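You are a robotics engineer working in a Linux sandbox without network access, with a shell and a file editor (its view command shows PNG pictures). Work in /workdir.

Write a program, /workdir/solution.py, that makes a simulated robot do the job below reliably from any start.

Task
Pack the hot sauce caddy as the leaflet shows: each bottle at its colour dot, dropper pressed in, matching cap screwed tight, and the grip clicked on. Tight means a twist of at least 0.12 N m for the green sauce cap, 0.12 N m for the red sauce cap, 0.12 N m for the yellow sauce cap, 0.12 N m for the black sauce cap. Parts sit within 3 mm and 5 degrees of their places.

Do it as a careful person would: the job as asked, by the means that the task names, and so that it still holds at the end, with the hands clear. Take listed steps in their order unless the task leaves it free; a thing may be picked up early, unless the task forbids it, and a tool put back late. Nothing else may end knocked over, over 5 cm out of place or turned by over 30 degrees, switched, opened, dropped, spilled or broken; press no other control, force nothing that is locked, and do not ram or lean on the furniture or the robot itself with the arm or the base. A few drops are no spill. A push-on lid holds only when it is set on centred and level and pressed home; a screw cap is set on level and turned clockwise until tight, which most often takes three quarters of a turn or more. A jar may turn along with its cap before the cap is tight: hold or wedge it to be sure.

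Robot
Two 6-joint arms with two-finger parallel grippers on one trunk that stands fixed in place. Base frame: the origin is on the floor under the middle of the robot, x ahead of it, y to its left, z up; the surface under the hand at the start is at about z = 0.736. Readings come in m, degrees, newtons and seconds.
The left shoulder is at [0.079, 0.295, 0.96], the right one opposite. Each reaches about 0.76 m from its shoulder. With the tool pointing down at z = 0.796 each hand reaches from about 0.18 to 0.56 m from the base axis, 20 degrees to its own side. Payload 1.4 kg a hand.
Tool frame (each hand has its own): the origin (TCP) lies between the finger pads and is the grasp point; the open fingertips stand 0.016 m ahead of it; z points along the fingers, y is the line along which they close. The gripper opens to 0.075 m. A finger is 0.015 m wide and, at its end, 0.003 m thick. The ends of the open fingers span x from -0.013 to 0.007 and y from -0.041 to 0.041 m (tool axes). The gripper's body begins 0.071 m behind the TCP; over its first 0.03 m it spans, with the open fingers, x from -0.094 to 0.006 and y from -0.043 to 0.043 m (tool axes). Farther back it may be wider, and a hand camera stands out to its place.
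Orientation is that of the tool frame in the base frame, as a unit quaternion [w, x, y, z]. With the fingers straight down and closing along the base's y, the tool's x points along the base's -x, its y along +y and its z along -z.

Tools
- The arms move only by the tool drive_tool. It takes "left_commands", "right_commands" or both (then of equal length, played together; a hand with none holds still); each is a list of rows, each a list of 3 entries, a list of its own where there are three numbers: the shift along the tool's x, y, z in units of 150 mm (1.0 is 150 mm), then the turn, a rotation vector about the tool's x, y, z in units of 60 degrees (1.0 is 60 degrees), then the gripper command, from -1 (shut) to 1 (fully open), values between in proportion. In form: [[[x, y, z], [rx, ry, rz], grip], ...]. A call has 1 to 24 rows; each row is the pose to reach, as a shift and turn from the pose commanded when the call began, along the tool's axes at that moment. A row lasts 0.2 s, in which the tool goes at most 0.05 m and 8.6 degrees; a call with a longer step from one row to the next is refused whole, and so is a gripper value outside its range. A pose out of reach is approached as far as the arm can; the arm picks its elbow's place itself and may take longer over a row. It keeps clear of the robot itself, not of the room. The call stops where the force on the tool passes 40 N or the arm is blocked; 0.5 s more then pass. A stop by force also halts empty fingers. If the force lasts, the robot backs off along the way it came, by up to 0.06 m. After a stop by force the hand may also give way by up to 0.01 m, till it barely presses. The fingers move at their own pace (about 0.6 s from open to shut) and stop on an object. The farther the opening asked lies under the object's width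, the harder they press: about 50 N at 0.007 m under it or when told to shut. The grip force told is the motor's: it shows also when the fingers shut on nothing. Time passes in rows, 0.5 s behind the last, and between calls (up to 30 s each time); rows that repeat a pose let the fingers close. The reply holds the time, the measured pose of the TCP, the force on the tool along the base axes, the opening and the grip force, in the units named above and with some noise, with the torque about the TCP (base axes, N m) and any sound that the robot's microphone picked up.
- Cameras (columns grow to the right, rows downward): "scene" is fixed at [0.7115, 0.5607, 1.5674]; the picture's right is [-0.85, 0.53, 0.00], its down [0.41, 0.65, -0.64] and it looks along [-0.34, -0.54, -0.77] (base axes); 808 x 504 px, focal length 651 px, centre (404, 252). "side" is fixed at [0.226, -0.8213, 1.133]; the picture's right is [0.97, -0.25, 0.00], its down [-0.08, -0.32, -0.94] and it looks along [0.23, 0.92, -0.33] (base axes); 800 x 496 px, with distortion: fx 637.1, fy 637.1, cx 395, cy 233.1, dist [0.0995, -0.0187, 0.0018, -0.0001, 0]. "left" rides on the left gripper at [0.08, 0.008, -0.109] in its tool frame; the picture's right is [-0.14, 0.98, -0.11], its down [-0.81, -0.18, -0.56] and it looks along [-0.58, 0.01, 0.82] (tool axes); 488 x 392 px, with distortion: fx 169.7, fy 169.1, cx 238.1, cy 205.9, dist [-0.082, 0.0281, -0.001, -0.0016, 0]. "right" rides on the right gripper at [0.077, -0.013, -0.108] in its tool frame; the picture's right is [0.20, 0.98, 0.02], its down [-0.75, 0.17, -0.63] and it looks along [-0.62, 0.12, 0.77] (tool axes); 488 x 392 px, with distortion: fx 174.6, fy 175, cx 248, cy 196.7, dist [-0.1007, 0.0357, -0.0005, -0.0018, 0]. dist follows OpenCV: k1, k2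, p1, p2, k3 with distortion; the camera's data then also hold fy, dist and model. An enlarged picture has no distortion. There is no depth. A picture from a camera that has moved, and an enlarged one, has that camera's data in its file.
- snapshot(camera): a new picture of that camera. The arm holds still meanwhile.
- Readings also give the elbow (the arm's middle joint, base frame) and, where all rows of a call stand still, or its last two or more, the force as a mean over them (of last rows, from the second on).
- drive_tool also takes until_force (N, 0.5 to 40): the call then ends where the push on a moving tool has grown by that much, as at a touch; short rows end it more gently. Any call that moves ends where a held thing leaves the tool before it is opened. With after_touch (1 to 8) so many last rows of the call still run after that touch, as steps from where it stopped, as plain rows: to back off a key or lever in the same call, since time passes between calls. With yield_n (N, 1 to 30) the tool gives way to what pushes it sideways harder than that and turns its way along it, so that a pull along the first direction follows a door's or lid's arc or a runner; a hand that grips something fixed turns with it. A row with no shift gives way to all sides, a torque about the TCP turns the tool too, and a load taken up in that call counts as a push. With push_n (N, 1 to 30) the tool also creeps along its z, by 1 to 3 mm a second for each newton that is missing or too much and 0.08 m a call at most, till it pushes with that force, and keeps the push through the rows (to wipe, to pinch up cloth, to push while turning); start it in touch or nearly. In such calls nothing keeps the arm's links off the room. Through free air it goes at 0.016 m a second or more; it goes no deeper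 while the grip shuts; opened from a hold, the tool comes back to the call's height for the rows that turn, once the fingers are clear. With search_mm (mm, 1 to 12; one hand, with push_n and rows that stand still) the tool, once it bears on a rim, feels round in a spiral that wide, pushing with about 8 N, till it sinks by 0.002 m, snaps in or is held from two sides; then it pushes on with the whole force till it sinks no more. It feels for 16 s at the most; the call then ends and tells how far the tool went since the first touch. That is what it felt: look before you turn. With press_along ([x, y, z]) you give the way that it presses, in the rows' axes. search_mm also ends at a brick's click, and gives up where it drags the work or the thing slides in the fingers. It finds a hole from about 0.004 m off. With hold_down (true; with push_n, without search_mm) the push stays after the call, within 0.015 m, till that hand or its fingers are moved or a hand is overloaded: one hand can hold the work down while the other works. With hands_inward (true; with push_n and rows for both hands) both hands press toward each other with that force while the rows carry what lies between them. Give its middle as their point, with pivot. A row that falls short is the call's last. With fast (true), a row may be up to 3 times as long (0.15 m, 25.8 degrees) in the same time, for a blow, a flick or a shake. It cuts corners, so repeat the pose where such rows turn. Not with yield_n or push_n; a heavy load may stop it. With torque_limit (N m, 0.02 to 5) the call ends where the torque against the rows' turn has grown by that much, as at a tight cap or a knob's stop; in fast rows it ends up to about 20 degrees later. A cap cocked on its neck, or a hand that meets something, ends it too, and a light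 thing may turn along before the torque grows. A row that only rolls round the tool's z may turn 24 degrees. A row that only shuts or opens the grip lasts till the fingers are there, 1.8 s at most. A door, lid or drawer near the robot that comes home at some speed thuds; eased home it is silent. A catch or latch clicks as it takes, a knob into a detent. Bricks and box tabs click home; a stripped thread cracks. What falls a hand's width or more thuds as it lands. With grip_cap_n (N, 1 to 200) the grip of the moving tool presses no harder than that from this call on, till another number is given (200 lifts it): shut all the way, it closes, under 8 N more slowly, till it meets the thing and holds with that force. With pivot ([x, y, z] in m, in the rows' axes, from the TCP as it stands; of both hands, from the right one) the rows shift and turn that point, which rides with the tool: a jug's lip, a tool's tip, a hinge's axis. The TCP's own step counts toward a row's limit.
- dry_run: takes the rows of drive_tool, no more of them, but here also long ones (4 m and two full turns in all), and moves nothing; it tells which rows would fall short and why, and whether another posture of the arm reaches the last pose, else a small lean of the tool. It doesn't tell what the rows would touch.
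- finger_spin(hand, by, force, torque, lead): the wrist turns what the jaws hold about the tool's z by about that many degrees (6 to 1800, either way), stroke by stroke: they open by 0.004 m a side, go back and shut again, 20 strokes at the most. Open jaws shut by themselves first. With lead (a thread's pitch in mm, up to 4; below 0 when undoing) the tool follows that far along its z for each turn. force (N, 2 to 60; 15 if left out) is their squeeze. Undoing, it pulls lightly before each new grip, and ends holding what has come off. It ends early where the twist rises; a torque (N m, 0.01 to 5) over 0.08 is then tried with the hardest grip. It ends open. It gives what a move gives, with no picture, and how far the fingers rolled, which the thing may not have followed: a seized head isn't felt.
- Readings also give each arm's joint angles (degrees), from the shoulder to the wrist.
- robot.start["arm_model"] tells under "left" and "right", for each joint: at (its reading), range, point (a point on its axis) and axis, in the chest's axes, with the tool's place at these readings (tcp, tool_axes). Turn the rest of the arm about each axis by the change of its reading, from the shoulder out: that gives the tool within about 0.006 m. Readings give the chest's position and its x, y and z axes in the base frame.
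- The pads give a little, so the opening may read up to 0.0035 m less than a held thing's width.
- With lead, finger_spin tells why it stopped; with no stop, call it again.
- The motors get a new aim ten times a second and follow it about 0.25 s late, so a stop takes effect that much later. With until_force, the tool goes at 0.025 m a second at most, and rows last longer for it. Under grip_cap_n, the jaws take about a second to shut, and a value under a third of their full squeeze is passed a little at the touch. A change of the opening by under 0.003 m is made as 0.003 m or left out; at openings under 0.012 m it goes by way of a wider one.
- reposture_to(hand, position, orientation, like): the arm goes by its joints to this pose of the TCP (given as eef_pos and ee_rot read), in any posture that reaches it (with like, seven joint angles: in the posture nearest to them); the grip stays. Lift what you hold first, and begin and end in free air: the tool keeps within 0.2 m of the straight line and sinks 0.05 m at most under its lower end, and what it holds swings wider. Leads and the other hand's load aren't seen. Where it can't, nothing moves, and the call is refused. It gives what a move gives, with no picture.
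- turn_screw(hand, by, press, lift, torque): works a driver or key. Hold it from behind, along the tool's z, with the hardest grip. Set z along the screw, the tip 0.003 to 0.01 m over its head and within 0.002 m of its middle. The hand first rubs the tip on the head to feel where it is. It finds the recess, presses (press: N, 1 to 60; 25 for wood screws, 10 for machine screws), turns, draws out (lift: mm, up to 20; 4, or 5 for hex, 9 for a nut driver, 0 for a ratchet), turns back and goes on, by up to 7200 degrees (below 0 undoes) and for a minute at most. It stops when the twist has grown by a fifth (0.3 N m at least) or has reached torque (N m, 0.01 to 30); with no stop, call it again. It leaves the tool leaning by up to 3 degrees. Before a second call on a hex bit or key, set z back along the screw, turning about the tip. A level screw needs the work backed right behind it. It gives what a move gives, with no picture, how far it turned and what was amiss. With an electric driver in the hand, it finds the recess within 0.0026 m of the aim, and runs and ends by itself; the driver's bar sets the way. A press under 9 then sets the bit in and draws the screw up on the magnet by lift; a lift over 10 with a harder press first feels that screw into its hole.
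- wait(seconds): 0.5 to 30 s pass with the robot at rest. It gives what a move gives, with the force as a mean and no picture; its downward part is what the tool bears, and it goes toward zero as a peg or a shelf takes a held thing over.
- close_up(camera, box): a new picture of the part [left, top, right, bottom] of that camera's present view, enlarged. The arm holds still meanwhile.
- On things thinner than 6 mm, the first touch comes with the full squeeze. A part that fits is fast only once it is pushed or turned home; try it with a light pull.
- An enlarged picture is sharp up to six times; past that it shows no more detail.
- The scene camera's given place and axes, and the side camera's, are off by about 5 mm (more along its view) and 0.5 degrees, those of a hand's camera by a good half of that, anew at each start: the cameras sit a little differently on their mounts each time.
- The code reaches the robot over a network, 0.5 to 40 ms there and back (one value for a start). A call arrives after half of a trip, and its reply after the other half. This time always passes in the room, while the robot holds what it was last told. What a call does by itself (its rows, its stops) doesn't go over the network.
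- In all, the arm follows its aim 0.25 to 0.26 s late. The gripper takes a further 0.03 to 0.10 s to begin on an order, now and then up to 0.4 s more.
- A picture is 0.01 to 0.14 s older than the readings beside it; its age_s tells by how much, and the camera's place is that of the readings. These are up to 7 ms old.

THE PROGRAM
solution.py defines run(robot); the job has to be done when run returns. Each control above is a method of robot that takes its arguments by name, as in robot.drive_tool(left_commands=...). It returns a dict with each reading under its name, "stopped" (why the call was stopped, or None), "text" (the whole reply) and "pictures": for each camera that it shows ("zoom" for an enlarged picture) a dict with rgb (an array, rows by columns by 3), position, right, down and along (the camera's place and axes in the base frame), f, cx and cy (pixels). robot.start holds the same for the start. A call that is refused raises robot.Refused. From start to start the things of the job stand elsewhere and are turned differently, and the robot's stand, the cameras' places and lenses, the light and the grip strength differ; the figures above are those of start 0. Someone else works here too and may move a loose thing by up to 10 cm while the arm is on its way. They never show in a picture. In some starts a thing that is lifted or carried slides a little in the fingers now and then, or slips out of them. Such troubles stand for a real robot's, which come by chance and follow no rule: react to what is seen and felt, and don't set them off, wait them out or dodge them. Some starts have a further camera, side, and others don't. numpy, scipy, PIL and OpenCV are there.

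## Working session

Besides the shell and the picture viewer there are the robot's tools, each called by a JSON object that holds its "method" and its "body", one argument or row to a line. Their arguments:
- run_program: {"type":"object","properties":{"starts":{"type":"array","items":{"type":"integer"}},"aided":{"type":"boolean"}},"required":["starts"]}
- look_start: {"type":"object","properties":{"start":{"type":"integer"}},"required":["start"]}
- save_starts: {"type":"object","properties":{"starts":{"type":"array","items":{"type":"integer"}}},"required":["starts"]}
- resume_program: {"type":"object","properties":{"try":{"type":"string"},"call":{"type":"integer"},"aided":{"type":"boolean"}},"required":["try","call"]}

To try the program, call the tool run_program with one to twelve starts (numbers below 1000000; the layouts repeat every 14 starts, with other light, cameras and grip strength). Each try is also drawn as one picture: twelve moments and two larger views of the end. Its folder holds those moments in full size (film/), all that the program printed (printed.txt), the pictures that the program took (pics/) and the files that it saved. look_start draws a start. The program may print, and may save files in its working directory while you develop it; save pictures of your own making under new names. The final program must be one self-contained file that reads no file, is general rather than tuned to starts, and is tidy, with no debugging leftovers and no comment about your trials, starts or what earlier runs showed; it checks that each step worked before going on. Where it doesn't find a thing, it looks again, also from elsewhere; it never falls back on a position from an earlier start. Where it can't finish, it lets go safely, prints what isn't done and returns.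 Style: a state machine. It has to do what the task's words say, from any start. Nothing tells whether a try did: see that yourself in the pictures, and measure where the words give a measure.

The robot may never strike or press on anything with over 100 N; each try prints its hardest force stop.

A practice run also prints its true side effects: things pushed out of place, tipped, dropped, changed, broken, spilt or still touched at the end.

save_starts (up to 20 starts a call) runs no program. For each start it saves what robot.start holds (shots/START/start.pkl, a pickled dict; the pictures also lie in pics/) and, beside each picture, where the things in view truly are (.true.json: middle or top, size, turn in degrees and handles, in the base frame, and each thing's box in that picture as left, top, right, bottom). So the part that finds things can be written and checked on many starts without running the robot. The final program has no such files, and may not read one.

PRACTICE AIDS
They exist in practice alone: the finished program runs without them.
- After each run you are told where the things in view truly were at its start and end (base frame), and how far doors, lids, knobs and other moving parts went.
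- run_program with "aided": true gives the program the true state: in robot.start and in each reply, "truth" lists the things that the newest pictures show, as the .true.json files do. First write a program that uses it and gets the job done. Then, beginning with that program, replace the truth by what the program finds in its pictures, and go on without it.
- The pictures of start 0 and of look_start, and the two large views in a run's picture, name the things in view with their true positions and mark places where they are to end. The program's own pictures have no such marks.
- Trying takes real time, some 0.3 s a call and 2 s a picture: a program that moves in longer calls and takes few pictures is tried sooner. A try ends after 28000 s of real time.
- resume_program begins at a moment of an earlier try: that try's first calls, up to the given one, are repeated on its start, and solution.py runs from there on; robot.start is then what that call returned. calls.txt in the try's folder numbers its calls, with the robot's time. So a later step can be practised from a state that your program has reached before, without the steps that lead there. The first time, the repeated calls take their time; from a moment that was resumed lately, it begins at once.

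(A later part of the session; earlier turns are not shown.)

```bash
cd /workdir && cat src/00_base.py src/10_shape.py
```

```text
"""Packs the hot sauce caddy: dividers, bottles, droppers, caps and the grip."""
import itertools
import os
from collections import Counter, namedtuple
from enum import Enum, auto
from functools import cache, cached_property
from types import SimpleNamespace

os.environ.setdefault("OPENBLAS_NUM_THREADS", "1")

import cv2
import numpy as np
from scipy.spatial import ConvexHull
from scipy.spatial.transform import Rotation

cv2.setNumThreads(1)

MM = 1e-3
DEG = np.pi / 180
UP = np.array([0.0, 0.0, 1.0])
inv = np.linalg.inv


# ---------------------------------------------------------------- geometry

def norm(v):
    return np.linalg.norm(v, axis=-1)


def unit(v):
    v = np.asarray(v, float)
    return v / np.maximum(norm(v), 1e-12)[..., None]


def wrap(angle):
    return (angle + np.pi) % (2 * np.pi) - np.pi


def heading(v):
    return np.arctan2(v[..., 1], v[..., 0])


def rot(axis, angle):
    """Rotation matrices about the x (0), y (1) or z (2) axis."""
    angle = np.asarray(angle, float)
    R = np.zeros(angle.shape + (3, 3))
    i, j = (axis + 1) % 3, (axis + 2) % 3
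    R[..., axis, axis] = 1
    R[..., i, i] = R[..., j, j] = np.cos(angle)
    R[..., j, i] = np.sin(angle)
    R[..., i, j] = -np.sin(angle)
    return R


def to_matrix(rotvec):
    return Rotation.from_rotvec(rotvec).as_matrix()


def to_rotvec(R):
    return Rotation.from_matrix(R).as_rotvec()


def swing(a, b):
    """The smallest rotation that takes direction a to direction b."""
    axis = np.cross(a, b)
    angle = np.arctan2(norm(axis), np.dot(a, b))
    if norm(axis) < 1e-9:
        axis = np.cross(a, [0.6, 0.8, 0.0])
    return to_matrix(unit(axis) * angle)


def pose(R=np.eye(3), p=(0, 0, 0)):
    R, p = np.asarray(R, float), np.asarray(p, float)
    T = np.zeros(np.broadcast_shapes(R.shape[:-2], p.shape[:-1]) + (4, 4))
    T[..., :3, :3], T[..., :3, 3], T[..., 3, 3] = R, p, 1
    return T


def shifted(T, by):
    return pose(T[..., :3, :3], T[..., :3, 3] + by)


def apply(T, points):
    """Points (n, 3) moved by one pose or by each of several."""
    return np.asarray(points) @ np.swapaxes(T[..., :3, :3], -1, -2) + T[..., None, :3, 3]


def tilt_of(T):
    return np.arccos(np.clip(T[..., 2, 2], -1, 1))


def cross_matrix(v):
    return np.array([[0, -v[2], v[1]], [v[2], 0, -v[0]], [-v[1], v[0], 0]])


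def circle(count):
    a = np.arange(count) * 2 * np.pi / count
    return np.stack([np.cos(a), np.sin(a), 0 * a], -1)


def corners(x, y, z):
    return np.array(list(itertools.product(x, y, z)), float)


# ---------------------------------------------------------------- shapes

class Shape:
    """The edges and convex solids of one kind of thing. Built in mm, kept in m."""

    def __init__(self, step, scaled=True):
        self.step, self.scaled = step, scaled
        self.points, self.tangents = np.zeros((0, 3)), np.zeros((0, 3))
        self.flanks = np.zeros((0, 3))
        self.vertices, self.planes, self.starts = np.zeros((0, 3)), np.zeros((0, 4)), []
        self.triangles = []

    def _edge(self, points, tangents):
        self.points = np.vstack([self.points, points * MM])
        self.tangents = np.vstack([self.tangents, np.broadcast_to(unit(tangents), points.shape)])

    def _along(self, a, b):
        a, b = np.array(a, float), np.array(b, float)
        count = max(1, int(norm(b - a) / self.step + 0.63))
        return a + (b - a) * (np.arange(count)[:, None] + 0.5) / count

    def line(self, *path):
        for a, b in zip(path, path[1:]):
            self._edge(self._along(a, b), np.subtract(b, a))
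        return self

    def ring(self, radius, centre, R=np.eye(3)):
        spokes = circle(max(8, int(2 * np.pi * radius / self.step)))
        self._edge(centre + radius * spokes @ R.T, np.cross(UP, spokes) @ R.T)
        return self

    def solid(self, vertices):
        hull = ConvexHull(np.array(vertices, float) * MM)
        self.starts.append(len(self.planes))
        self.planes = np.vstack([self.planes, np.unique(hull.equations.round(7), axis=0)])
        self.vertices = np.vstack([self.vertices, hull.points[hull.vertices]])
        self.triangles += list(hull.points[hull.simplices])
        self.centre = (self.vertices.min(0) + self.vertices.max(0)) / 2
        self.radius = norm(self.vertices - self.centre).max()
        return self

    def plate(self, outline, thickness):
        """Edges of an outline in the x-z plane that is extruded along y."""
        for y in (-thickness / 2, thickness / 2):
            self.line(*[(x, y, z) for x, z in outline + outline[:1]])
        for x, z in outline:
            self.line((x, -thickness / 2, z), (x, thickness / 2, z))
        return self

    def block(self, length, width, height, foot=(0, 0)):
        (left, right), (bottom, top) = foot[0] + np.array([-0.5, 0.5]) * length, (foot[1], foot[1] + height)
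        self.plate([(left, bottom), (right, bottom), (right, top), (left, top)], width)
        return self.solid(corners((left, right), (-width / 2, width / 2), (bottom, top)))

    def lathe(self, profile, outlined=True):
        """A convex body turned about z from (radius, height) pairs."""
        for a, b in zip(profile, profile[1:] if outlined else ()):
            samples = self._along(a, b) * MM
            slope = np.full(len(samples), (b[0] - a[0]) / (b[1] - a[1]))
            self.flanks = np.vstack([self.flanks, np.column_stack([samples, slope])])
        return self.solid(np.vstack([r * circle(16) + z * UP for r, z in profile]))

    def rings(self, *rings):
        for r, z in rings:
            self.ring(r, z * UP)
        return self

    def edges(self, eye):
        """Points and tangents on the creases and on the outline that is seen from eye."""
        if not len(self.flanks):
            return self.points, self.tangents
        r, z, slope = np.tile(self.flanks, (2, 1)).T
        cosine = (r + slope * (eye[2] - z)) / max(np.hypot(eye[0], eye[1]), 1e-6)
        angle = heading(eye) + np.arccos(np.clip(cosine, -1, 1)) * np.repeat([-1, 1], len(self.flanks))
        r = np.where(np.abs(cosine) < 0.97, r, 0)
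        spokes = np.stack([np.cos(angle), np.sin(angle), 0 * angle], -1)
        return (np.vstack([self.points, spokes * r[:, None] + z[:, None] * UP]),
                np.vstack([self.tangents, unit(spokes * slope[:, None] + UP)]))

    @cache
    def sketch(self, azimuth, elevation, count=48):
        """A few points and tangents on the edges that show from a direction, given in tens of degrees."""
        eye = self.centre + 0.6 * (rot(2, azimuth * 10 * DEG) @ rot(1, -elevation * 10 * DEG))[:, 0]
        points, tangents = self.edges(eye)
        length = np.cumsum(~self.hides(points, eye, -0.12 * MM) * norm(np.cross(tangents, unit(eye - points))))
        chosen = np.searchsorted(length, (np.arange(count) + 0.5) / count * length[-1])
        return np.array([points[chosen], tangents[chosen]])

    def hides(self, points, eye, grow):
        """Whether a solid, grown by a margin, lies between each point and the eye."""
        a = points @ self.planes[:, :3].T + self.planes[:, 3] - grow
        b = self.planes[:, :3] @ eye + self.planes[:, 3] - grow
        fall = a - b
        fall[np.abs(fall) < 1e-12] = 1e-12
        t = a / fall
        enter = np.maximum.reduceat(np.where(fall > 0, t, 0), self.starts, axis=1)
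        leave = np.minimum.reduceat(np.where(fall < 0, t, 1), self.starts, axis=1)
        return (np.maximum(enter, 0) < np.minimum(leave, 1)).any(1)

    def distance(self, points):
        """A lower bound of each point's distance from the solids, negative inside."""
        a = points @ self.planes[:, :3].T + self.planes[:, 3]
        return np.maximum.reduceat(a, self.starts, axis=1).min(1)

    def cloud(self, spacing):
        """Points spread over the surface."""
        points = [self.vertices]
        for triangle in self.triangles:
            n = int(norm(triangle - np.roll(triangle, 1, 0)).max() / spacing * 1.5) + 1
            shares = [(i, j, n - i - j) for i in range(n + 1) for j in range(n + 1 - i)]
            points.append(np.array(shares) / n @ triangle)
        points = np.vstack(points)
        return points[np.unique(np.round(points / spacing), axis=0, return_index=True)[1]]
```

```bash
cd /workdir && cat src/20_vision.py
```

```text
# ---------------------------------------------------------------- estimation

class Frame:
    """An uncertain pose in a parent frame; the estimator holds six errors for it."""

    def __init__(self, estimator, parent=None, T=np.eye(4), sigma=np.zeros(6)):
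        self.estimator, self.slots = estimator, estimator.add(self, 6)
        self.place(parent, T, sigma)

    def place(self, parent, T, sigma):
        self.parent, self.T = parent, np.array(T)
        self.estimator.reset(self.slots, sigma)

    def loosen(self, sigma):
        self.estimator.P[self.slots, self.slots] += np.diag(np.square(sigma))

    def local(self):
        x = self.estimator.x[self.slots]
        return pose(to_matrix(x[3:]) @ self.T[:3, :3], self.T[:3, 3] + x[:3]) if x.any() else self.T

    def world(self):
        return self.parent.world() @ self.local() if self.parent else self.local()

    def absorb(self):
        self.T = self.local()

    def twist(self):
        """How the frame moves in the world (about the world's origin) with each error."""
        M = self.parent.twist() if self.parent else np.zeros((6, len(self.estimator.x)))
        R = self.parent.world()[:3, :3] if self.parent else np.eye(3)
        own = np.kron(np.eye(2), R)
        own[:3, 3:] = cross_matrix(self.world()[:3, 3]) @ R
        M[:, self.slots] += own
        return M


def spread(xy, z, tilt, yaw):
    """A frame's six standard deviations, from mm and degrees."""
    return np.array([xy * MM, xy * MM, z * MM, tilt * DEG, tilt * DEG, yaw * DEG])


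class Estimator:
    """A Kalman filter over the errors of all frames and the kit's size.

    x is the estimate being tried; it is drawn toward the kept one, whose covariance is P.
    """

    def __init__(self):
        self.x, self.kept, self.P = np.zeros(1), np.zeros(1), np.array([[0.06 ** 2]])
        self.size, self.members = 1.0, []

    @property
    def scale(self):
        return self.size * np.exp(self.x[0])

    def add(self, member, count):
        self.members.append(member)
        self.restore((np.pad(self.x, (0, count)), np.pad(self.P, (0, count))))
        return slice(len(self.x) - count, len(self.x))

    def reset(self, slots, sigma):
        self.fade(slots, 0, sigma)

    def fade(self, slots, keep, sigma):
        self.P[slots, :] *= keep
        self.P[:, slots] *= keep
        self.P[slots, slots] += np.diag(np.square(sigma)) * (1 - keep ** 2)

    def solve(self, H, g):
        """One Gauss-Newton step on measurements with information H and pull g."""
        used = np.flatnonzero(np.diag(H) > 1e-6)
        H = H[np.ix_(used, used)]
        damping = inv(np.eye(len(used)) + H @ self.P[np.ix_(used, used)])
        pull = damping @ (g[used] + H @ (self.x - self.kept)[used])
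        self.x = self.kept + self.P[:, used] @ pull
        self.surprise, self.gain = pull @ (self.x - self.kept)[used], (damping @ H, used)

    def outcome(self):
        """The state that the last step has led to."""
        gain, used = self.gain
        P = self.P - self.P[:, used] @ gain @ self.P[used]
        return self.x, (P + P.T) / 2

    def state(self):
        return self.kept, self.P

    def restore(self, state):
        self.kept, self.P = state
        self.x = self.kept

    def commit(self):
        for member in self.members:
            member.absorb()
        self.size = self.scale
        self.restore((np.zeros(len(self.x)), self.P))


class Body:
    """A shape in a frame."""

    def __init__(self, shape, frame, offset=np.eye(4)):
        self.shape, self.frame, self.offset = shape, frame, offset

    @property
    def scale(self):
        return self.frame.estimator.scale if self.shape.scaled else 1.0

    @property
    def pose(self):
        return self.frame.world() @ self.offset

    @property
    def sized(self):
        return self.pose * [self.scale, self.scale, self.scale, 1]

    @property
    def centre(self):
        return apply(self.sized, [self.shape.centre])[0]

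    @property
    def radius(self):
        return self.shape.radius * self.scale

    def hides(self, points, eye, grow):
        hidden = np.zeros(len(points), bool)
        sized = self.sized
        centre = apply(sized, [self.shape.centre])[0]
        near = norm(np.cross(unit(points - eye), centre - eye)) < self.radius + 2 * abs(grow)
        if near.any():
            local = apply(inv(sized), np.vstack([points[near], eye]))
            hidden[near] = self.shape.hides(local[:-1], local[-1], grow)
        return hidden


# ---------------------------------------------------------------- pictures

def camera_pose(picture):
    u, _, vt = np.linalg.svd(np.column_stack([picture["right"], picture["down"], picture["along"]]))
    return pose(u @ vt, picture["position"])


# For each tint, the mean and the spread of log(red/green), log(green/blue) and log(brightness).
TINTS = {"green": ((-0.28, 0.8, 4.65), (0.2, 0.32, 0.5)), "red": ((1.08, 0.25, 4.6), (0.3, 0.45, 0.55)),
         "yellow": ((0.28, 1.3, 5.15), (0.16, 0.45, 0.4)), "black": ((0.2, 0.17, 4.1), (0.22, 0.24, 0.4)),
         "white": ((0.04, 0.07, 5.35), (0.1, 0.11, 0.42)), "dark wood": ((0.38, 0.36, 4.5), (0.15, 0.22, 0.38)),
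         "pale wood": ((0.2, 0.38, 5.1), (0.14, 0.2, 0.45))}


def likeness(rgb, tint):
    """How much colours look like a tint, from 0 to 1."""
    mean, sigma = np.float32(TINTS[tint])
    ratios = np.log(np.float32(rgb) + 15) @ np.float32([[1, 0, 0.5], [-1, 1, 0.5], [0, -1, 0]])
    return np.exp(-0.5 * np.sum(((ratios - mean) / sigma) ** 2, -1))


class View:
    """A picture without distortion, and the frame of the camera that took it."""

    BINS = 12

    def __init__(self, picture, frame):
        self.frame, self.rgb, self.f = frame, np.ascontiguousarray(picture["rgb"]), picture["f"]
        self.centre = np.array([picture["cx"], picture["cy"]]) - 0.5
        if picture.get("dist") is not None:
            K = np.array([[self.f, 0, self.centre[0]], [0, self.f, self.centre[1]], [0, 0, 1]])
            lens = K.copy()
            lens[1, 1] = picture["fy"]
            self.rgb = cv2.undistort(self.rgb, lens, np.array(picture["dist"], float), None, K)
        self.size = np.array(self.rgb.shape[1::-1])
        self._maps = {}

    @cached_property
    def tone(self):
        return cv2.GaussianBlur(22 * np.sqrt(self.rgb.astype(np.float32) + 12), (0, 0), 0.8)

    @property
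    def eye(self):
        return self.frame.world()[:3, 3]

    def project(self, points, T=None):
        """Pixels and depths of world points."""
        local = apply(inv(self.frame.world() if T is None else T), points)
        depth = np.maximum(local[..., 2], 1e-3)
        return self.f * local[..., :2] / depth[..., None] + self.centre, depth

    def inside(self, pixels, margin=3):
        return ((pixels >= margin) & (pixels < self.size - 1 - margin)).all(-1)

    def shows(self, pixels):
        """Whether each of a grid of pixels is on the picture, of which a wide view may leave parts blank."""
        return cv2.remap(self.rgb, pixels, None, cv2.INTER_NEAREST).max(-1) > 6

    def steps(self, pixels, normals, reach):
        """Offsets and strengths of the sharp changes of colour along each normal."""
        k = np.arange(-reach - 4, reach + 5)
        across = np.array([-2.0, 0, 2.0])[:, None, None, None] * (normals[:, ::-1] * [1, -1])[:, None]
        grid = (pixels[:, None] + k[:, None] * normals[:, None] + across).astype(np.float32)
        colours = cv2.remap(self.tone, grid.reshape(-1, len(k), 2), None, cv2.INTER_LINEAR,
                            borderMode=cv2.BORDER_REPLICATE).reshape(3, -1, len(k), 3).mean(0)
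        slope = norm(colours[:, 2:] - colours[:, :-2]) / 2
        before, here, after = slope[:, 2:-4], slope[:, 3:-3], slope[:, 4:-2]
        strength = here - np.minimum(slope[:, :-6], slope[:, 6:])
        strength[(here < before) | (here <= after)] = 0
        fraction = (after - before) / np.maximum(2 * (2 * here - before - after), 1e-6)
        return k[4:-4] + np.clip(fraction, -0.5, 0.5), strength

    def shrunken(self, picture, shrink):
        return cv2.resize(picture, None, fx=1 / shrink, fy=1 / shrink, interpolation=cv2.INTER_AREA)

    def ridges(self, shrink):
        """For each direction, how much every pixel of a shrunken picture is an edge across it, in percent."""
        if shrink not in self._maps:
            gx, gy = (cv2.Scharr(self.shrunken(self.tone, shrink), cv2.CV_32F, *d) / 32 for d in ((1, 0), (0, 1)))
            xx, yy, xy = (np.einsum("ijk,ijk->ij", a, b) for a, b in ((gx, gx), (gy, gy), (gx, gy)))
            power = np.hypot(xx - yy, 2 * xy) + 1e-6
            maps = []
            for a in np.arange(self.BINS) * 2 * np.pi / self.BINS:
                agreement = ((xx - yy) * np.float32(np.cos(a)) + 2 * xy * np.float32(np.sin(a))) / power
                response = np.clip(300 * agreement - 180, 0, 100) * power / (power + 40)
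                maps.append(np.int8(cv2.GaussianBlur(response, (0, 0), 0.7) - cv2.blur(response, (13, 13)) * 0.7))
            self._maps[shrink] = np.pad(maps, ((0, 0), (1, 1), (1, 1)))
        return self._maps[shrink]

    def tinted(self, shrink, tint):
        """How much every pixel of a shrunken picture has a tint, in percent."""
        if (shrink, tint) not in self._maps:
            self._maps[shrink, tint] = np.pad(np.int8(100 * likeness(self.shrunken(self.rgb, shrink), tint)), 1)[None]
        return self._maps[shrink, tint]

    def sample(self, maps, shrink, points, layers, shifts):
        """The mean of shrunken maps over each set of world points, under each shift of the points."""
        T, (height, width) = self.frame.world(), maps.shape[1:]
        lens = np.diag([self.f / shrink, self.f / shrink, 1])
        lens[2, :2] = (self.centre + 0.5) / shrink + 1
        points, shifts = (np.float32(np.moveaxis(p @ T[:3, :3] @ lens, -1, 0)).copy() for p in (points - T[:3, 3], shifts))
        means = np.zeros((points.shape[1], shifts.shape[1]), np.float32)
        starts = np.broadcast_to(np.int32(layers * height * width), points.shape[1:])
        count = 40000 // (points.shape[2] * shifts.shape[1]) + 1
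        for first in range(0, len(means), count):
            some = slice(first, first + count)
            x, y, depth = points[:, some, :, None] + shifts[:, None, None]
            depth = np.maximum(depth, 1e-3)
            cells = np.int32((x / depth).clip(0, width - 1)) + width * np.int32((y / depth).clip(0, height - 1))
            means[some] = maps.take(cells + starts[some, :, None]).sum(1, np.int16)
        return means / (100 * points.shape[2])

    def edge_score(self, pixels, normals, shifts, shrink):
        """The mean edge response of an outline under each shift, in shrunken pixels."""
        maps = self.ridges(shrink)
        bins = np.round(heading(normals) / np.pi * self.BINS).astype(int) % self.BINS
        cells = np.round((pixels + 0.5) / shrink + 0.5).astype(np.int32)
        x = np.clip(cells[:, 0] + shifts[:, :1], 0, maps.shape[2] - 1)
        y = np.clip(cells[:, 1] + shifts[:, 1:], 0, maps.shape[1] - 1)
        return maps[bins, y, x].mean(1) / 100


class Trace:
    """The edges of one body that one view should show, and the changes of colour near them."""

    def __init__(self, view, body, blockers=(), margin=3):
        self.view, self.body = view, body
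        eye, sized = view.eye, body.sized
        local_eye = apply(inv(sized), [eye])[0]
        points, tangents = body.shape.edges(local_eye)
        ids = np.flatnonzero(~body.shape.hides(points, local_eye, -0.12 * MM))
        whole = max(len(ids), 1)
        world = apply(sized, points)
        pixels, depth = view.project(world)
        run = view.project(world + 1e-4 * tangents @ sized[:3, :3].T)[0] - pixels
        self.length = norm(run) * depth / (1e-4 * view.f)
        ids = ids[view.inside(pixels[ids], margin) & (depth[ids] > 0.02) & (self.length[ids] > 0.15)]
        for other in blockers:
            if other is not body and len(ids):
                ids = ids[~other.hides(world[ids] + 3 * MM * unit(eye - world[ids]), eye, 0.7 * MM)]
        self.ids, self.share = ids, len(ids) / whole
        self.points, self.pixels, self.depth = points[ids], pixels[ids], depth[ids]
        self.normals = unit(run[ids, ::-1] * [1, -1])

    def search(self, reach):
        self.offsets, strength = self.view.steps(self.pixels, self.normals, reach)
        self.quality = np.where(strength > 1.2, strength / (np.abs(strength) + 7), 0)

    def motion(self):
        """How the estimator's errors move (six rows) and grow (one row) the body before the camera."""
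        M = np.pad(self.body.frame.twist() - self.view.frame.twist(), ((0, 1), (0, 0)))
        M[6, 0] = self.body.shape.scaled
        return M

    def flow(self):
        """The points' pixels and depths now, and how the pixels change with each row of the motion."""
        T, sized = self.view.frame.world(), self.body.sized
        world = apply(sized, self.points)
        pixels, depth = self.view.project(world, T)
        pull = self.view.f * T[:3, :2].T - (pixels - self.view.centre)[:, :, None] * T[:3, 2]
        pull /= depth[:, None, None]
        growth = pull @ (world - sized[:3, 3])[:, :, None]
        return pixels, depth, np.concatenate([pull, np.cross(world[:, None], pull), growth], -1)

    def equations(self, width):
        """Information and pull of the likeliest edges; merit tells how much of the outline is borne out."""
        pixels, depth, flow = self.flow()
        gaps = self.offsets - ((pixels - self.pixels) * self.normals).sum(1)[:, None]
        likelihood = self.quality * np.exp(-0.5 * (gaps / width) ** 2)
        best = np.arange(len(gaps)), likelihood.argmax(1)
        self.merit = np.mean(np.minimum(likelihood[best] / 0.35, 1)) - 0.12 * (1 - self.share)
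        weight = likelihood[best] / (0.5 ** 2 + (0.35 * MM * self.view.f / depth) ** 2) * min(1, 60 / len(gaps))
        J, M = np.einsum("ij,ijk->ik", self.normals, flow), self.motion()
        return M.T @ (J.T * weight @ J) @ M, M.T @ (J.T @ (weight * gaps[best]))

    def guesses(self, count=3):
        """The likeliest errors of the estimate, found by sliding the outline, and their coarseness in pixels."""
        estimator, M = self.body.frame.estimator, self.motion()
        values, vectors = np.linalg.eigh(M @ estimator.P @ M.T)
        roots, vectors = np.sqrt(values[values > 1e-13]), vectors[:, values > 1e-13]
        few = slice(None, None, len(self.ids) // 130 + 1)
        pixels, normals, flow = self.pixels[few], self.normals[few], self.flow()[2][few] @ (vectors * roots)
        drift = flow.mean(0)
        undo = np.linalg.pinv(drift)
        in_place = np.eye(len(roots)) - undo @ drift
        warp = np.sqrt(np.mean(np.sum((np.einsum("ij,ijk->ik", normals, flow) @ in_place) ** 2, 1)))
        reach, extent = 3.5 * norm(drift), norm(np.ptp(pixels, axis=0))
        if reach.max() < 3 and warp < 1:
            return []
        shrink = max(1, round(min(max(reach.max() / 22, warp / 2.5, extent / 160), extent / 30)))
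        xs, ys = (np.arange(-n, n + 1) for n in np.minimum(reach / shrink + 1, 45).astype(int))
        shifts = np.stack(np.meshgrid(xs, ys), -1).reshape(-1, 2).astype(np.int32)
        distance = np.sum(shifts @ inv(drift @ drift.T / shrink ** 2 + 0.3 * np.eye(2)) * shifts, 1)
        shifts, distance = shifts[distance < 14], distance[distance < 14]
        draws = int(np.clip(14 * (warp / shrink) ** 2, 1, 70))
        samples = np.random.default_rng(0).normal(size=(draws, len(roots))) @ in_place
        samples[0] = 0
        scores = np.array([self.view.edge_score(pixels + flow @ z, normals, shifts, shrink)
                           - 0.002 * (z @ z + distance) for z in samples])
        best, found = scores.max(0), []
        top, undo = best.max(), drift.T @ inv(drift @ drift.T + 0.1 * shrink ** 2 * np.eye(2))
        while len(found) < count and best.max() >= min(0.65 * top, top):
            k = best.argmax()
            z = samples[scores[:, k].argmax()] + undo @ shifts[k] * shrink
            found.append((estimator.kept + estimator.P @ M.T @ (vectors / roots) @ z, shrink))
            best[norm(shifts - shifts[k]) < 3] = -9
        return found


class Camera:
    """One of the robot's cameras, and the frame that tells where it truly is."""

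    def __init__(self, robot, name, frame):
        self.robot, self.name, self.frame = robot, name, frame
        picture = robot.start["pictures"][name]
        self.size = np.array(picture["rgb"].shape[1::-1])
        self.f, self.centre = picture["f"], np.array([picture["cx"], picture["cy"]])
        self.bulge = picture["dist"][:2] if picture.get("dist") is not None else (0, 0)

    def pixels(self, local):
        """Where points in the camera's axes show in its plain picture."""
        flat = local[..., :2] / np.maximum(local[..., 2:], 1e-6)
        r2 = np.minimum(np.sum(flat ** 2, -1), 3)[..., None]
        return self.f * flat * (1 + self.bulge[0] * r2 + self.bulge[1] * r2 ** 2) + self.centre

    def box_around(self, points, pad=0.0):
        """The part of the camera's view that holds the points, or None."""
        local = apply(inv(self.frame.world()), points)
        local = local[local[:, 2] > 0.3 * norm(local)]
        if not len(local):
            return None
        pixels = self.pixels(local)
        per_metre = self.f / local[:, 2].mean()
        low = np.clip(pixels.min(0) - pad * per_metre, 0, self.size)
        high = np.clip(pixels.max(0) + pad * per_metre, 0, self.size)
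        if (high - low).min() < 6:
            return None
        span = self.size * np.clip(((high - low) / self.size).max(), max(1 / 6, per_metre / 4500), 1)
        low = np.clip((low + high - span) / 2, 0, self.size - span)
        return [int(v) for v in (*low, *(low + span))]

    def shoot(self, box):
        return View(self.robot.close_up(camera=self.name, box=box)["pictures"]["zoom"], self.frame)

    def panorama(self, points, tiles=0):
        """One wide view of the points, joined from enlarged pictures; None if the camera sees none of them."""
        tiles = tiles or (2 if self.f > 0.5 * self.size[0] else 4)
        span, pixels = self.size / (0.9 * tiles + 0.1), self.pixels(apply(inv(self.frame.world()), points))
        views = [self.shoot([int(v) for v in (*low, *(low + span))])
                 for low in itertools.product(*np.linspace(0, self.size - span, tiles).T)
                 if ((pixels > low) & (pixels < low + span)).all(1).any()]
        if not views:
            return None
        f = self.f * self.size[0] / span[0]
        low = np.min([-view.centre * f / view.f for view in views], 0)
        size = (np.max([(view.size - view.centre) * f / view.f for view in views], 0) - low).astype(int)
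        rgb = np.zeros((*size[::-1], 3), np.uint8)
        for view in views:
            M = np.column_stack([np.eye(2) * f / view.f, -view.centre * f / view.f - low])
            cv2.warpAffine(view.rgb, M, size.tolist(), rgb, cv2.INTER_LINEAR, cv2.BORDER_TRANSPARENT)
        return View({"rgb": rgb, "f": f, "cx": 0.5 - low[0], "cy": 0.5 - low[1]}, self.frame)
```

```bash
cd /workdir && cat src/30_kit.py
```

```text
# ---------------------------------------------------------------- the kit (mm at its nominal size)

COLOURS = ("green", "red", "yellow", "black")
CELLS = ((-1, -1), (1, -1), (-1, 1), (1, 1))
FLOOR, RIM, DOT_X, DOT_Y = 7.0, 54.6, 30.5, 27.5
MOUTH, SCREWED_DOWN, HEAD_TOP, BOARD_TOP = 138.0, 124.0, 176.0, 10.0
DOTS = np.vstack([6 * circle(6) + (DOT_X, DOT_Y, FLOOR + 0.3), 4 * circle(3) @ rot(0, np.pi / 2) + (34, 60.3, 35)]) * MM


def mirrored(half):
    return half + [(-x, z) for x, z in half[::-1]]


def caddy_shape():
    x, y, inner_x, inner_y, groove, half_slot = 66, 60, 58.1, 52.1, 3.9, 3.4
    shape = Shape(5).plate(mirrored([(x, 0), (x, RIM)]), 2 * y).solid(corners((-x, x), (-y, y), (0, FLOOR)))
    for u in (-1, 1):
        shape.solid(corners((u * x, u * (inner_x + groove)), (-y, y), (0, RIM)))
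        shape.solid(corners((-x, x), (u * y, u * (inner_y + groove)), (0, RIM)))
    wall = [(inner_x + groove, 0), (inner_x + groove, half_slot), (inner_x, half_slot), (inner_x, inner_y),
            (half_slot, inner_y), (half_slot, inner_y + groove), (0, inner_y + groove)]
    for cell in CELLS:
        m = np.array([*cell, 1])
        shape.solid(m * corners((inner_x, x), (half_slot, y), (0, RIM)))
        shape.solid(m * corners((half_slot, x), (inner_y, y), (0, RIM)))
        for z in (FLOOR, RIM):
            shape.line(*[m * (*p, z) for p in wall])
        for p in wall[2:5]:
            shape.line(m * (*p, FLOOR), m * (*p, RIM))
        shape.ring(11.9, m * (DOT_X, DOT_Y, FLOOR + 0.1))
        shape.ring(8.8, m * (34, y + 0.1, 35), rot(0, np.pi / 2))
    return shape


def low_divider_shape():
    faces = (-2.95, 2.95)
    shape = Shape(3).plate(mirrored([(55.3, 0), (55.3, 45.6), (3.7, 45.6), (3.7, 22)]), 5.9)
    for u in (-1, 1):
        shape.solid(corners((u * 55.3, u * 3.7), faces, (0, 45.6)))
    return shape.solid(corners((-55.3, 55.3), faces, (0, 22)))


def tall_divider_shape():
    faces = (-2.95, 2.95)
    outline = [(3.6, 23.8), (3.6, 0), (61.3, 0), (61.3, 49.7), (24.8, 150), (24.8, HEAD_TOP)]
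    shape = Shape(4).plate(mirrored(outline), 5.9)
    for u in (-1, 1):
        shape.solid(corners((u * 61.3, u * 3.6), faces, (0, 49.7)))
    shape.solid([(x, y, z) for x, z in mirrored([(61.3, 23.8)] + outline[3:5]) for y in faces])
    return shape.solid(corners((-24.8, 24.8), faces, (49.7, HEAD_TOP)))


def grip_shape():
    return Shape(3).block(83.6, 21.6, 23.4)


def bottle_shape():
    shape = Shape(3).lathe([(20.9, 0), (21.4, 5), (21.6, 18)]).lathe([(22.2, 18), (22.2, 58)])
    shape.lathe([(21.7, 58), (21.7, 73), (19.8, 84), (12.6, 104)]).lathe([(12.6, 104), (10.6, 114.3)])
    shape.lathe([(10.5, 118), (10.5, MOUTH)], outlined=False)
    return shape.rings((21.1, 0.9), (22.2, 18), (22.2, 24.3), (22.2, 51.7), (22.2, 58), (10.6, 114.3))


def cap_shape():
    profile = [(13.9, 0), (13.9, 27.8), (12.15, 29.9)]
    return Shape(1.5).lathe(profile).rings(*profile)


def dropper_shape():
    shape = Shape(1.2).lathe([(5.4, 0), (6.9, 2.5), (6.9, 5.8)]).lathe([(10.2, 5.8), (10.2, 8.8)])
    shape.lathe([(6.4, 8.8), (6.4, 16), (4.9, 17.5)])
    return shape.rings((10.2, 5.8), (10.2, 8.8), (6.4, 16), (1.4, 17.5))


def board_shape():
    return Shape(8).block(268, 218, BOARD_TOP)


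def parts_board_shape():
    shape = Shape(6).block(268, 208, BOARD_TOP)
    for x in (24, 40, 92, 108):
        shape.block(7.6, 86, 15.5, (x, BOARD_TOP))
    for y in (-75, -25, 25, 75):
        for radius in (7.2, 11):
            shape.ring(radius, (-101, y, BOARD_TOP + 8))
        shape.solid(np.vstack([10.8 * circle(12) + (-101, y, BOARD_TOP + z) for z in (0, 8)]))
    return shape


def leaflet_shape():
    sheet = [(0, -208, 0), (0, 208, 0), (152, 208, 264), (152, -208, 264)]
    return Shape(12, scaled=False).line(*sheet, sheet[0]).solid(np.vstack([sheet, np.add(sheet, (8, 0, 0))]))


# ---------------------------------------------------------------- the hand (mm, tool axes)

def finger_shape(u):
    """One finger, from its inner face outward."""
    m = np.array([1, u, 1])
    tip, middle = corners((7, -6), (0, 3), (16,)), corners((7.5, -33), (0, 7), (-12,))
    root = corners((9, -62), (0, 20), (-40,))
    shape = Shape(2, scaled=False).solid(m * np.vstack([tip, middle])).solid(m * np.vstack([middle, root]))
    return shape.solid(m * corners((9, -93), (0, 26), (-39, -68)))


def fingers_outline(gap):
    """The edges of the fingers that their own camera sees against the room."""
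    shape = Shape(2, scaled=False).solid(corners((8, -94), (-45, 45), (-62, -90)))
    for edge in ([(7.1, 2, 11.2), (7.6, 6.35, -14.9), (9.5, 18.9, -47.7)],
                 [(4, 0.2, 15.6), (-6.05, -0.2, 14.15), (-29.1, 0.4, -12.3)]):
        for u in (-1, 1):
            shape.line(*[(x, u * (y + gap / 2), z) for x, y, z in edge])
    return shape


def palm_shape():
    shape = Shape(3, scaled=False).solid(corners((7, -94), (-44, 44), (-64, -89)))
    shape.solid(np.vstack([30 * circle(12) + (-44, 0, z) for z in (-85, -215)]))
    return shape.solid(corners((-65, -90), (-16, 16), (-85, -116)))


def wrist_shape():
    """The motors behind the hand, which don't roll with it; about the axis of the roll."""
    shape = Shape(3, scaled=False).solid(corners((-32, 32), (-34, 34), (-205, -275)))
    return shape.solid(np.vstack([33 * circle(12)[:, ::-1] + (x, 0, z) for x in (-25, -88) for z in (-177, -187)]))


def camera_shape(mount):
    """The hand camera on its stalk."""
    box = corners((-13, 13), (-13, 13), (-4, -28)) @ mount[:3, :3].T + mount[:3, 3] / MM
    section = corners((0,), (-8, 8), (-8, 8))
    stalk = np.vstack([section + box.mean(0), section + (-40, 0, box.mean(0)[2])])
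    return Shape(3, scaled=False).solid(box).solid(stalk)


# ---------------------------------------------------------------- how each kind of part rests and is held

DOWN = np.diag([-1.0, 1.0, -1.0])
PAD = np.array([0.5, 0, 10]) * MM
FINGERTIP = np.array([(7.1, 0, 11.2), (4, 0, 15.6), (0, 0, 16), (-6, 0, 14.2)])
SLANTS = np.array([-30, -20, -10, 0, 10, 20, 30, 38, 45, 52]) * DEG


class Grasp:
    """The fingertips' place on a part (mm), the tool's slant about the closing axis, and the width held."""

    def __init__(self, point, slant, width, turn=0.0, cost=0.0):
        self.point, self.slant, self.width = np.array(point) * MM, slant, width * MM
        self.R, self.cost = rot(2, turn) @ DOWN @ rot(1, -slant), cost

    def tool(self, scale):
        return pose(self.R, self.point * scale - self.R @ PAD)


def from_above(x, y, lowest, width, turn=0.0, cost=0.0, slants=SLANTS):
    """Grasps whose fingertips reach down to a given height on the part."""
    return [Grasp((x, y, lowest + ((FINGERTIP - PAD / MM) @ [np.sin(s), 0, np.cos(s)]).max()), s, width, turn,
                  cost + 1.2 * (s - 0.15) ** 2) for s in slants]


def from_aside(z, width, depth, turn=0.0, cost=2.0):
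    """Grasps across a part's axis, for one that doesn't stand upright."""
    return [Grasp(rot(2, turn) @ [depth * np.sin(s), 0, z], s, width, turn, cost)
            for s in np.arange(-180, 180, 10) * DEG]


def lying(tilt, axis=1):
    return rot(axis, tilt * DEG)


class Kind:
    """A shape with its symmetric turns about z, and the ways it can be held and can rest.

    It is searched for in steps of its grain; its core is some points inside it that show its tint.
    """

    def __init__(self, name, shape, turns, grain, tint, core, weight=0.0, grasps=(), rests=()):
        self.name, self.shape, self.weight, self.grasps = name, shape, weight, grasps
        self.grain, self.tint, self.core = grain * MM, tint, corners(*core) * MM
        self.round, self.turns = turns > 2, pose(rot(2, np.arange(turns) * 2 * np.pi / turns))
        self.cloud, self.height = shape.cloud(max(12 * MM, shape.radius / 9)), shape.vertices[:, 2].max()
        self.rests, self.small = [np.eye(3), *rests], shape.radius < 0.03

    def resting(self, R, scale, middle):
        """The pose, turned by R, that has a middle point over the origin and the lowest point level with it."""
        p = -R @ middle
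        p[2] = -(self.shape.vertices @ R[2]).min()
        return pose(R, p * scale)


CADDY = Kind("caddy", caddy_shape(), 2, 8, "dark wood", ((-45, 0, 45), (-40, 0, 40), (25,)), 2.6,
             [g for x in (-40, -20, 20, 40) for g in from_above(x, 56, 24, 7.9, 0, abs(x) / 100)
              + from_above(x, -56, 24, 7.9, 0, abs(x) / 100)
              + from_above(62, x * 0.85, 24, 7.9, np.pi / 2, abs(x) / 100)
              + from_above(-62, x * 0.85, 24, 7.9, np.pi / 2, abs(x) / 100)])
LOW_DIVIDER = Kind("low divider", low_divider_shape(), 2, 4.5, "pale wood", ((-40, -20, 20, 40), (0,), (33,)), 0.2,
                   [g for x in (-44, -30, -17, 17, 30, 44) for g in from_above(x, 0, 23, 5.9, 0, abs(abs(x) - 17) / 40)],
                   [lying(90, 0)])
TALL_DIVIDER = Kind("tall divider", tall_divider_shape(), 2, 5.5, "pale wood", ((-15, 15), (0,), (60, 150)), 0.7,
                    from_above(0, 0, 140, 5.9) + from_above(0, 0, 152, 49.6, np.pi / 2, 0.6)
                    + from_aside(163, 49.6, -4, np.pi / 2), [lying(90, 0)])
GRIP = Kind("grip", grip_shape(), 2, 5, "dark wood", ((-33, -11, 11, 33), (-5, 5), (14,)), 0.3,
            from_above(0, 0, 5, 21.6) + from_aside(12, 21.6, 0), [lying(90, 0)])
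BOTTLE = Kind("bottle", bottle_shape(), 24, 5.5, None, ((-7, 7), (-7, 7), (78, 98)), 2.2,
              from_above(0, 0, 118, 22.4, slants=np.r_[SLANTS, 60 * DEG, 68 * DEG]) + from_aside(66, 42.7, 6),
              [lying(91)])
SHOULDER_GRASPS = [Grasp((2 * np.sign(s), 0, 109), s * DEG, 28.5) for s in (-84, -76, -68, -60, -52, 76, 84)]
CAPPED_GRASPS = from_above(0, 0, SCREWED_DOWN + 12, 27.8)
CAP_GRASPS = from_above(0, 0, 15, 27.8, slants=np.array([0, 7, 14, 21, 28, 36, 44]) * DEG)
CAP = Kind("cap", cap_shape(), 24, 3.5, None, ((-7, 7), (-7, 7), (8, 23)), 0.05,
           from_above(0, 0, 12, 27.8) + from_aside(17, 27.8, 1), [lying(90), lying(180)])
DROPPER = Kind("dropper", dropper_shape(), 24, 2.5, "white", ((-4, 4), (-4, 4), (8, 14)), 0.02,
               from_above(0, 0, 10.2, 12.8) + from_aside(7.3, 20.4, -1), [lying(50), lying(122), lying(180)])
BOARD = Kind("board", board_shape(), 2, 10, "pale wood", ((-110, 0, 110), (-85, 85), (9,)))
PARTS_BOARD = Kind("parts board", parts_board_shape(), 1, 10, "pale wood", ((-120, 0, 120), (-90, 90), (9,)))
LEAFLET = Kind("leaflet", leaflet_shape(), 1, 16, "white", ((0,), (-200, -100, 0, 100, 200), (0,)))
LEAFLET.core = np.vstack([LEAFLET.core + share * np.array([0.152, 0, 0.264]) for share in (0.05, 0.35, 0.85)])
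GROUNDED = (CADDY, BOARD, PARTS_BOARD, LEAFLET)


# The height (mm) and turn (degrees) of a seat on its base, how deep the part enters it (mm), how closely it
# is lined up for that (mm), how hard the fingers that hold it may press (N), and whether it clicks home.
Fitting = namedtuple("Fitting", "height turn depth play force clicks")
FITTINGS = {LOW_DIVIDER: Fitting(FLOOR, 90, RIM - FLOOR, 0.45, 8, False),
            TALL_DIVIDER: Fitting(FLOOR, 0, RIM - FLOOR, 0.45, 8, False),
            BOTTLE: Fitting(FLOOR, 0, RIM - FLOOR, 0.8, 0, False),
            DROPPER: Fitting(MOUTH - 5.8, 0, 5.8, 0.5, 18, True),
            CAP: Fitting(131, 0, 10, 0.5, 4, False),
            GRIP: Fitting(HEAD_TOP - 16, 0, 16, 0.4, 24, True)}


class Part(Body):
    """A thing on the table, in a hand or fitted to its base."""

    def __init__(self, kind, frame, colour=None, base=None):
        super().__init__(kind.shape, frame)
        self.kind, self.colour, self.base = kind, colour, base
        self.place = np.array([0, 0, self.fitting.height if self.fitting else 0.0])
        self.found = self.entered = self.fitted = self.clicked = self.tight = False

    def __str__(self):
        return f"{self.colour} {self.kind.name}" if self.colour else self.kind.name

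    @property
    def fitting(self):
        return FITTINGS.get(self.kind)

    @property
    def known(self):
        return self.found and (not self.entered or self.base.known)

    @property
    def seat(self):
        """The pose that the part is to have on its base."""
        return self.base.pose @ pose(rot(2, self.fitting.turn * DEG), self.place * MM * self.scale)

    @property
    def depth(self):
        return self.fitting.depth * MM * self.scale

    @property
    def play(self):
        """How far the part may shift unseen where it rests."""
        if not self.entered:
            return spread(1.5, 0.05, 0.03, 1) if self.kind in GROUNDED else spread(2, 0.3, 0.2, 2)
        return {BOTTLE: spread(1.5, 0.1, 0.1, 0), TALL_DIVIDER: spread(0.3, 0.1, 0.6, 0.2)}.get(
            self.kind, spread(0.1, 0.1, 0.1, 0.1))

    def spot(self):
        """The place under the part's middle on which it rests."""
        points = apply(self.sized, self.kind.cloud)
        return np.r_[points[:, :2].mean(0), points[:, 2].min()]

    def misfit(self):
        """How far the part is from its seat: sideways, upward and in tilt."""
        T = inv(self.seat) @ self.pose
        return SimpleNamespace(aside=norm(T[:2, 3]), above=T[2, 3], tilt=tilt_of(T))

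    def in_seat(self):
        """Whether the part has at least begun to enter its seat."""
        misfit = self.misfit()
        return misfit.aside < 8 * MM and -0.012 < misfit.above < self.depth and misfit.tilt < 12 * DEG
```

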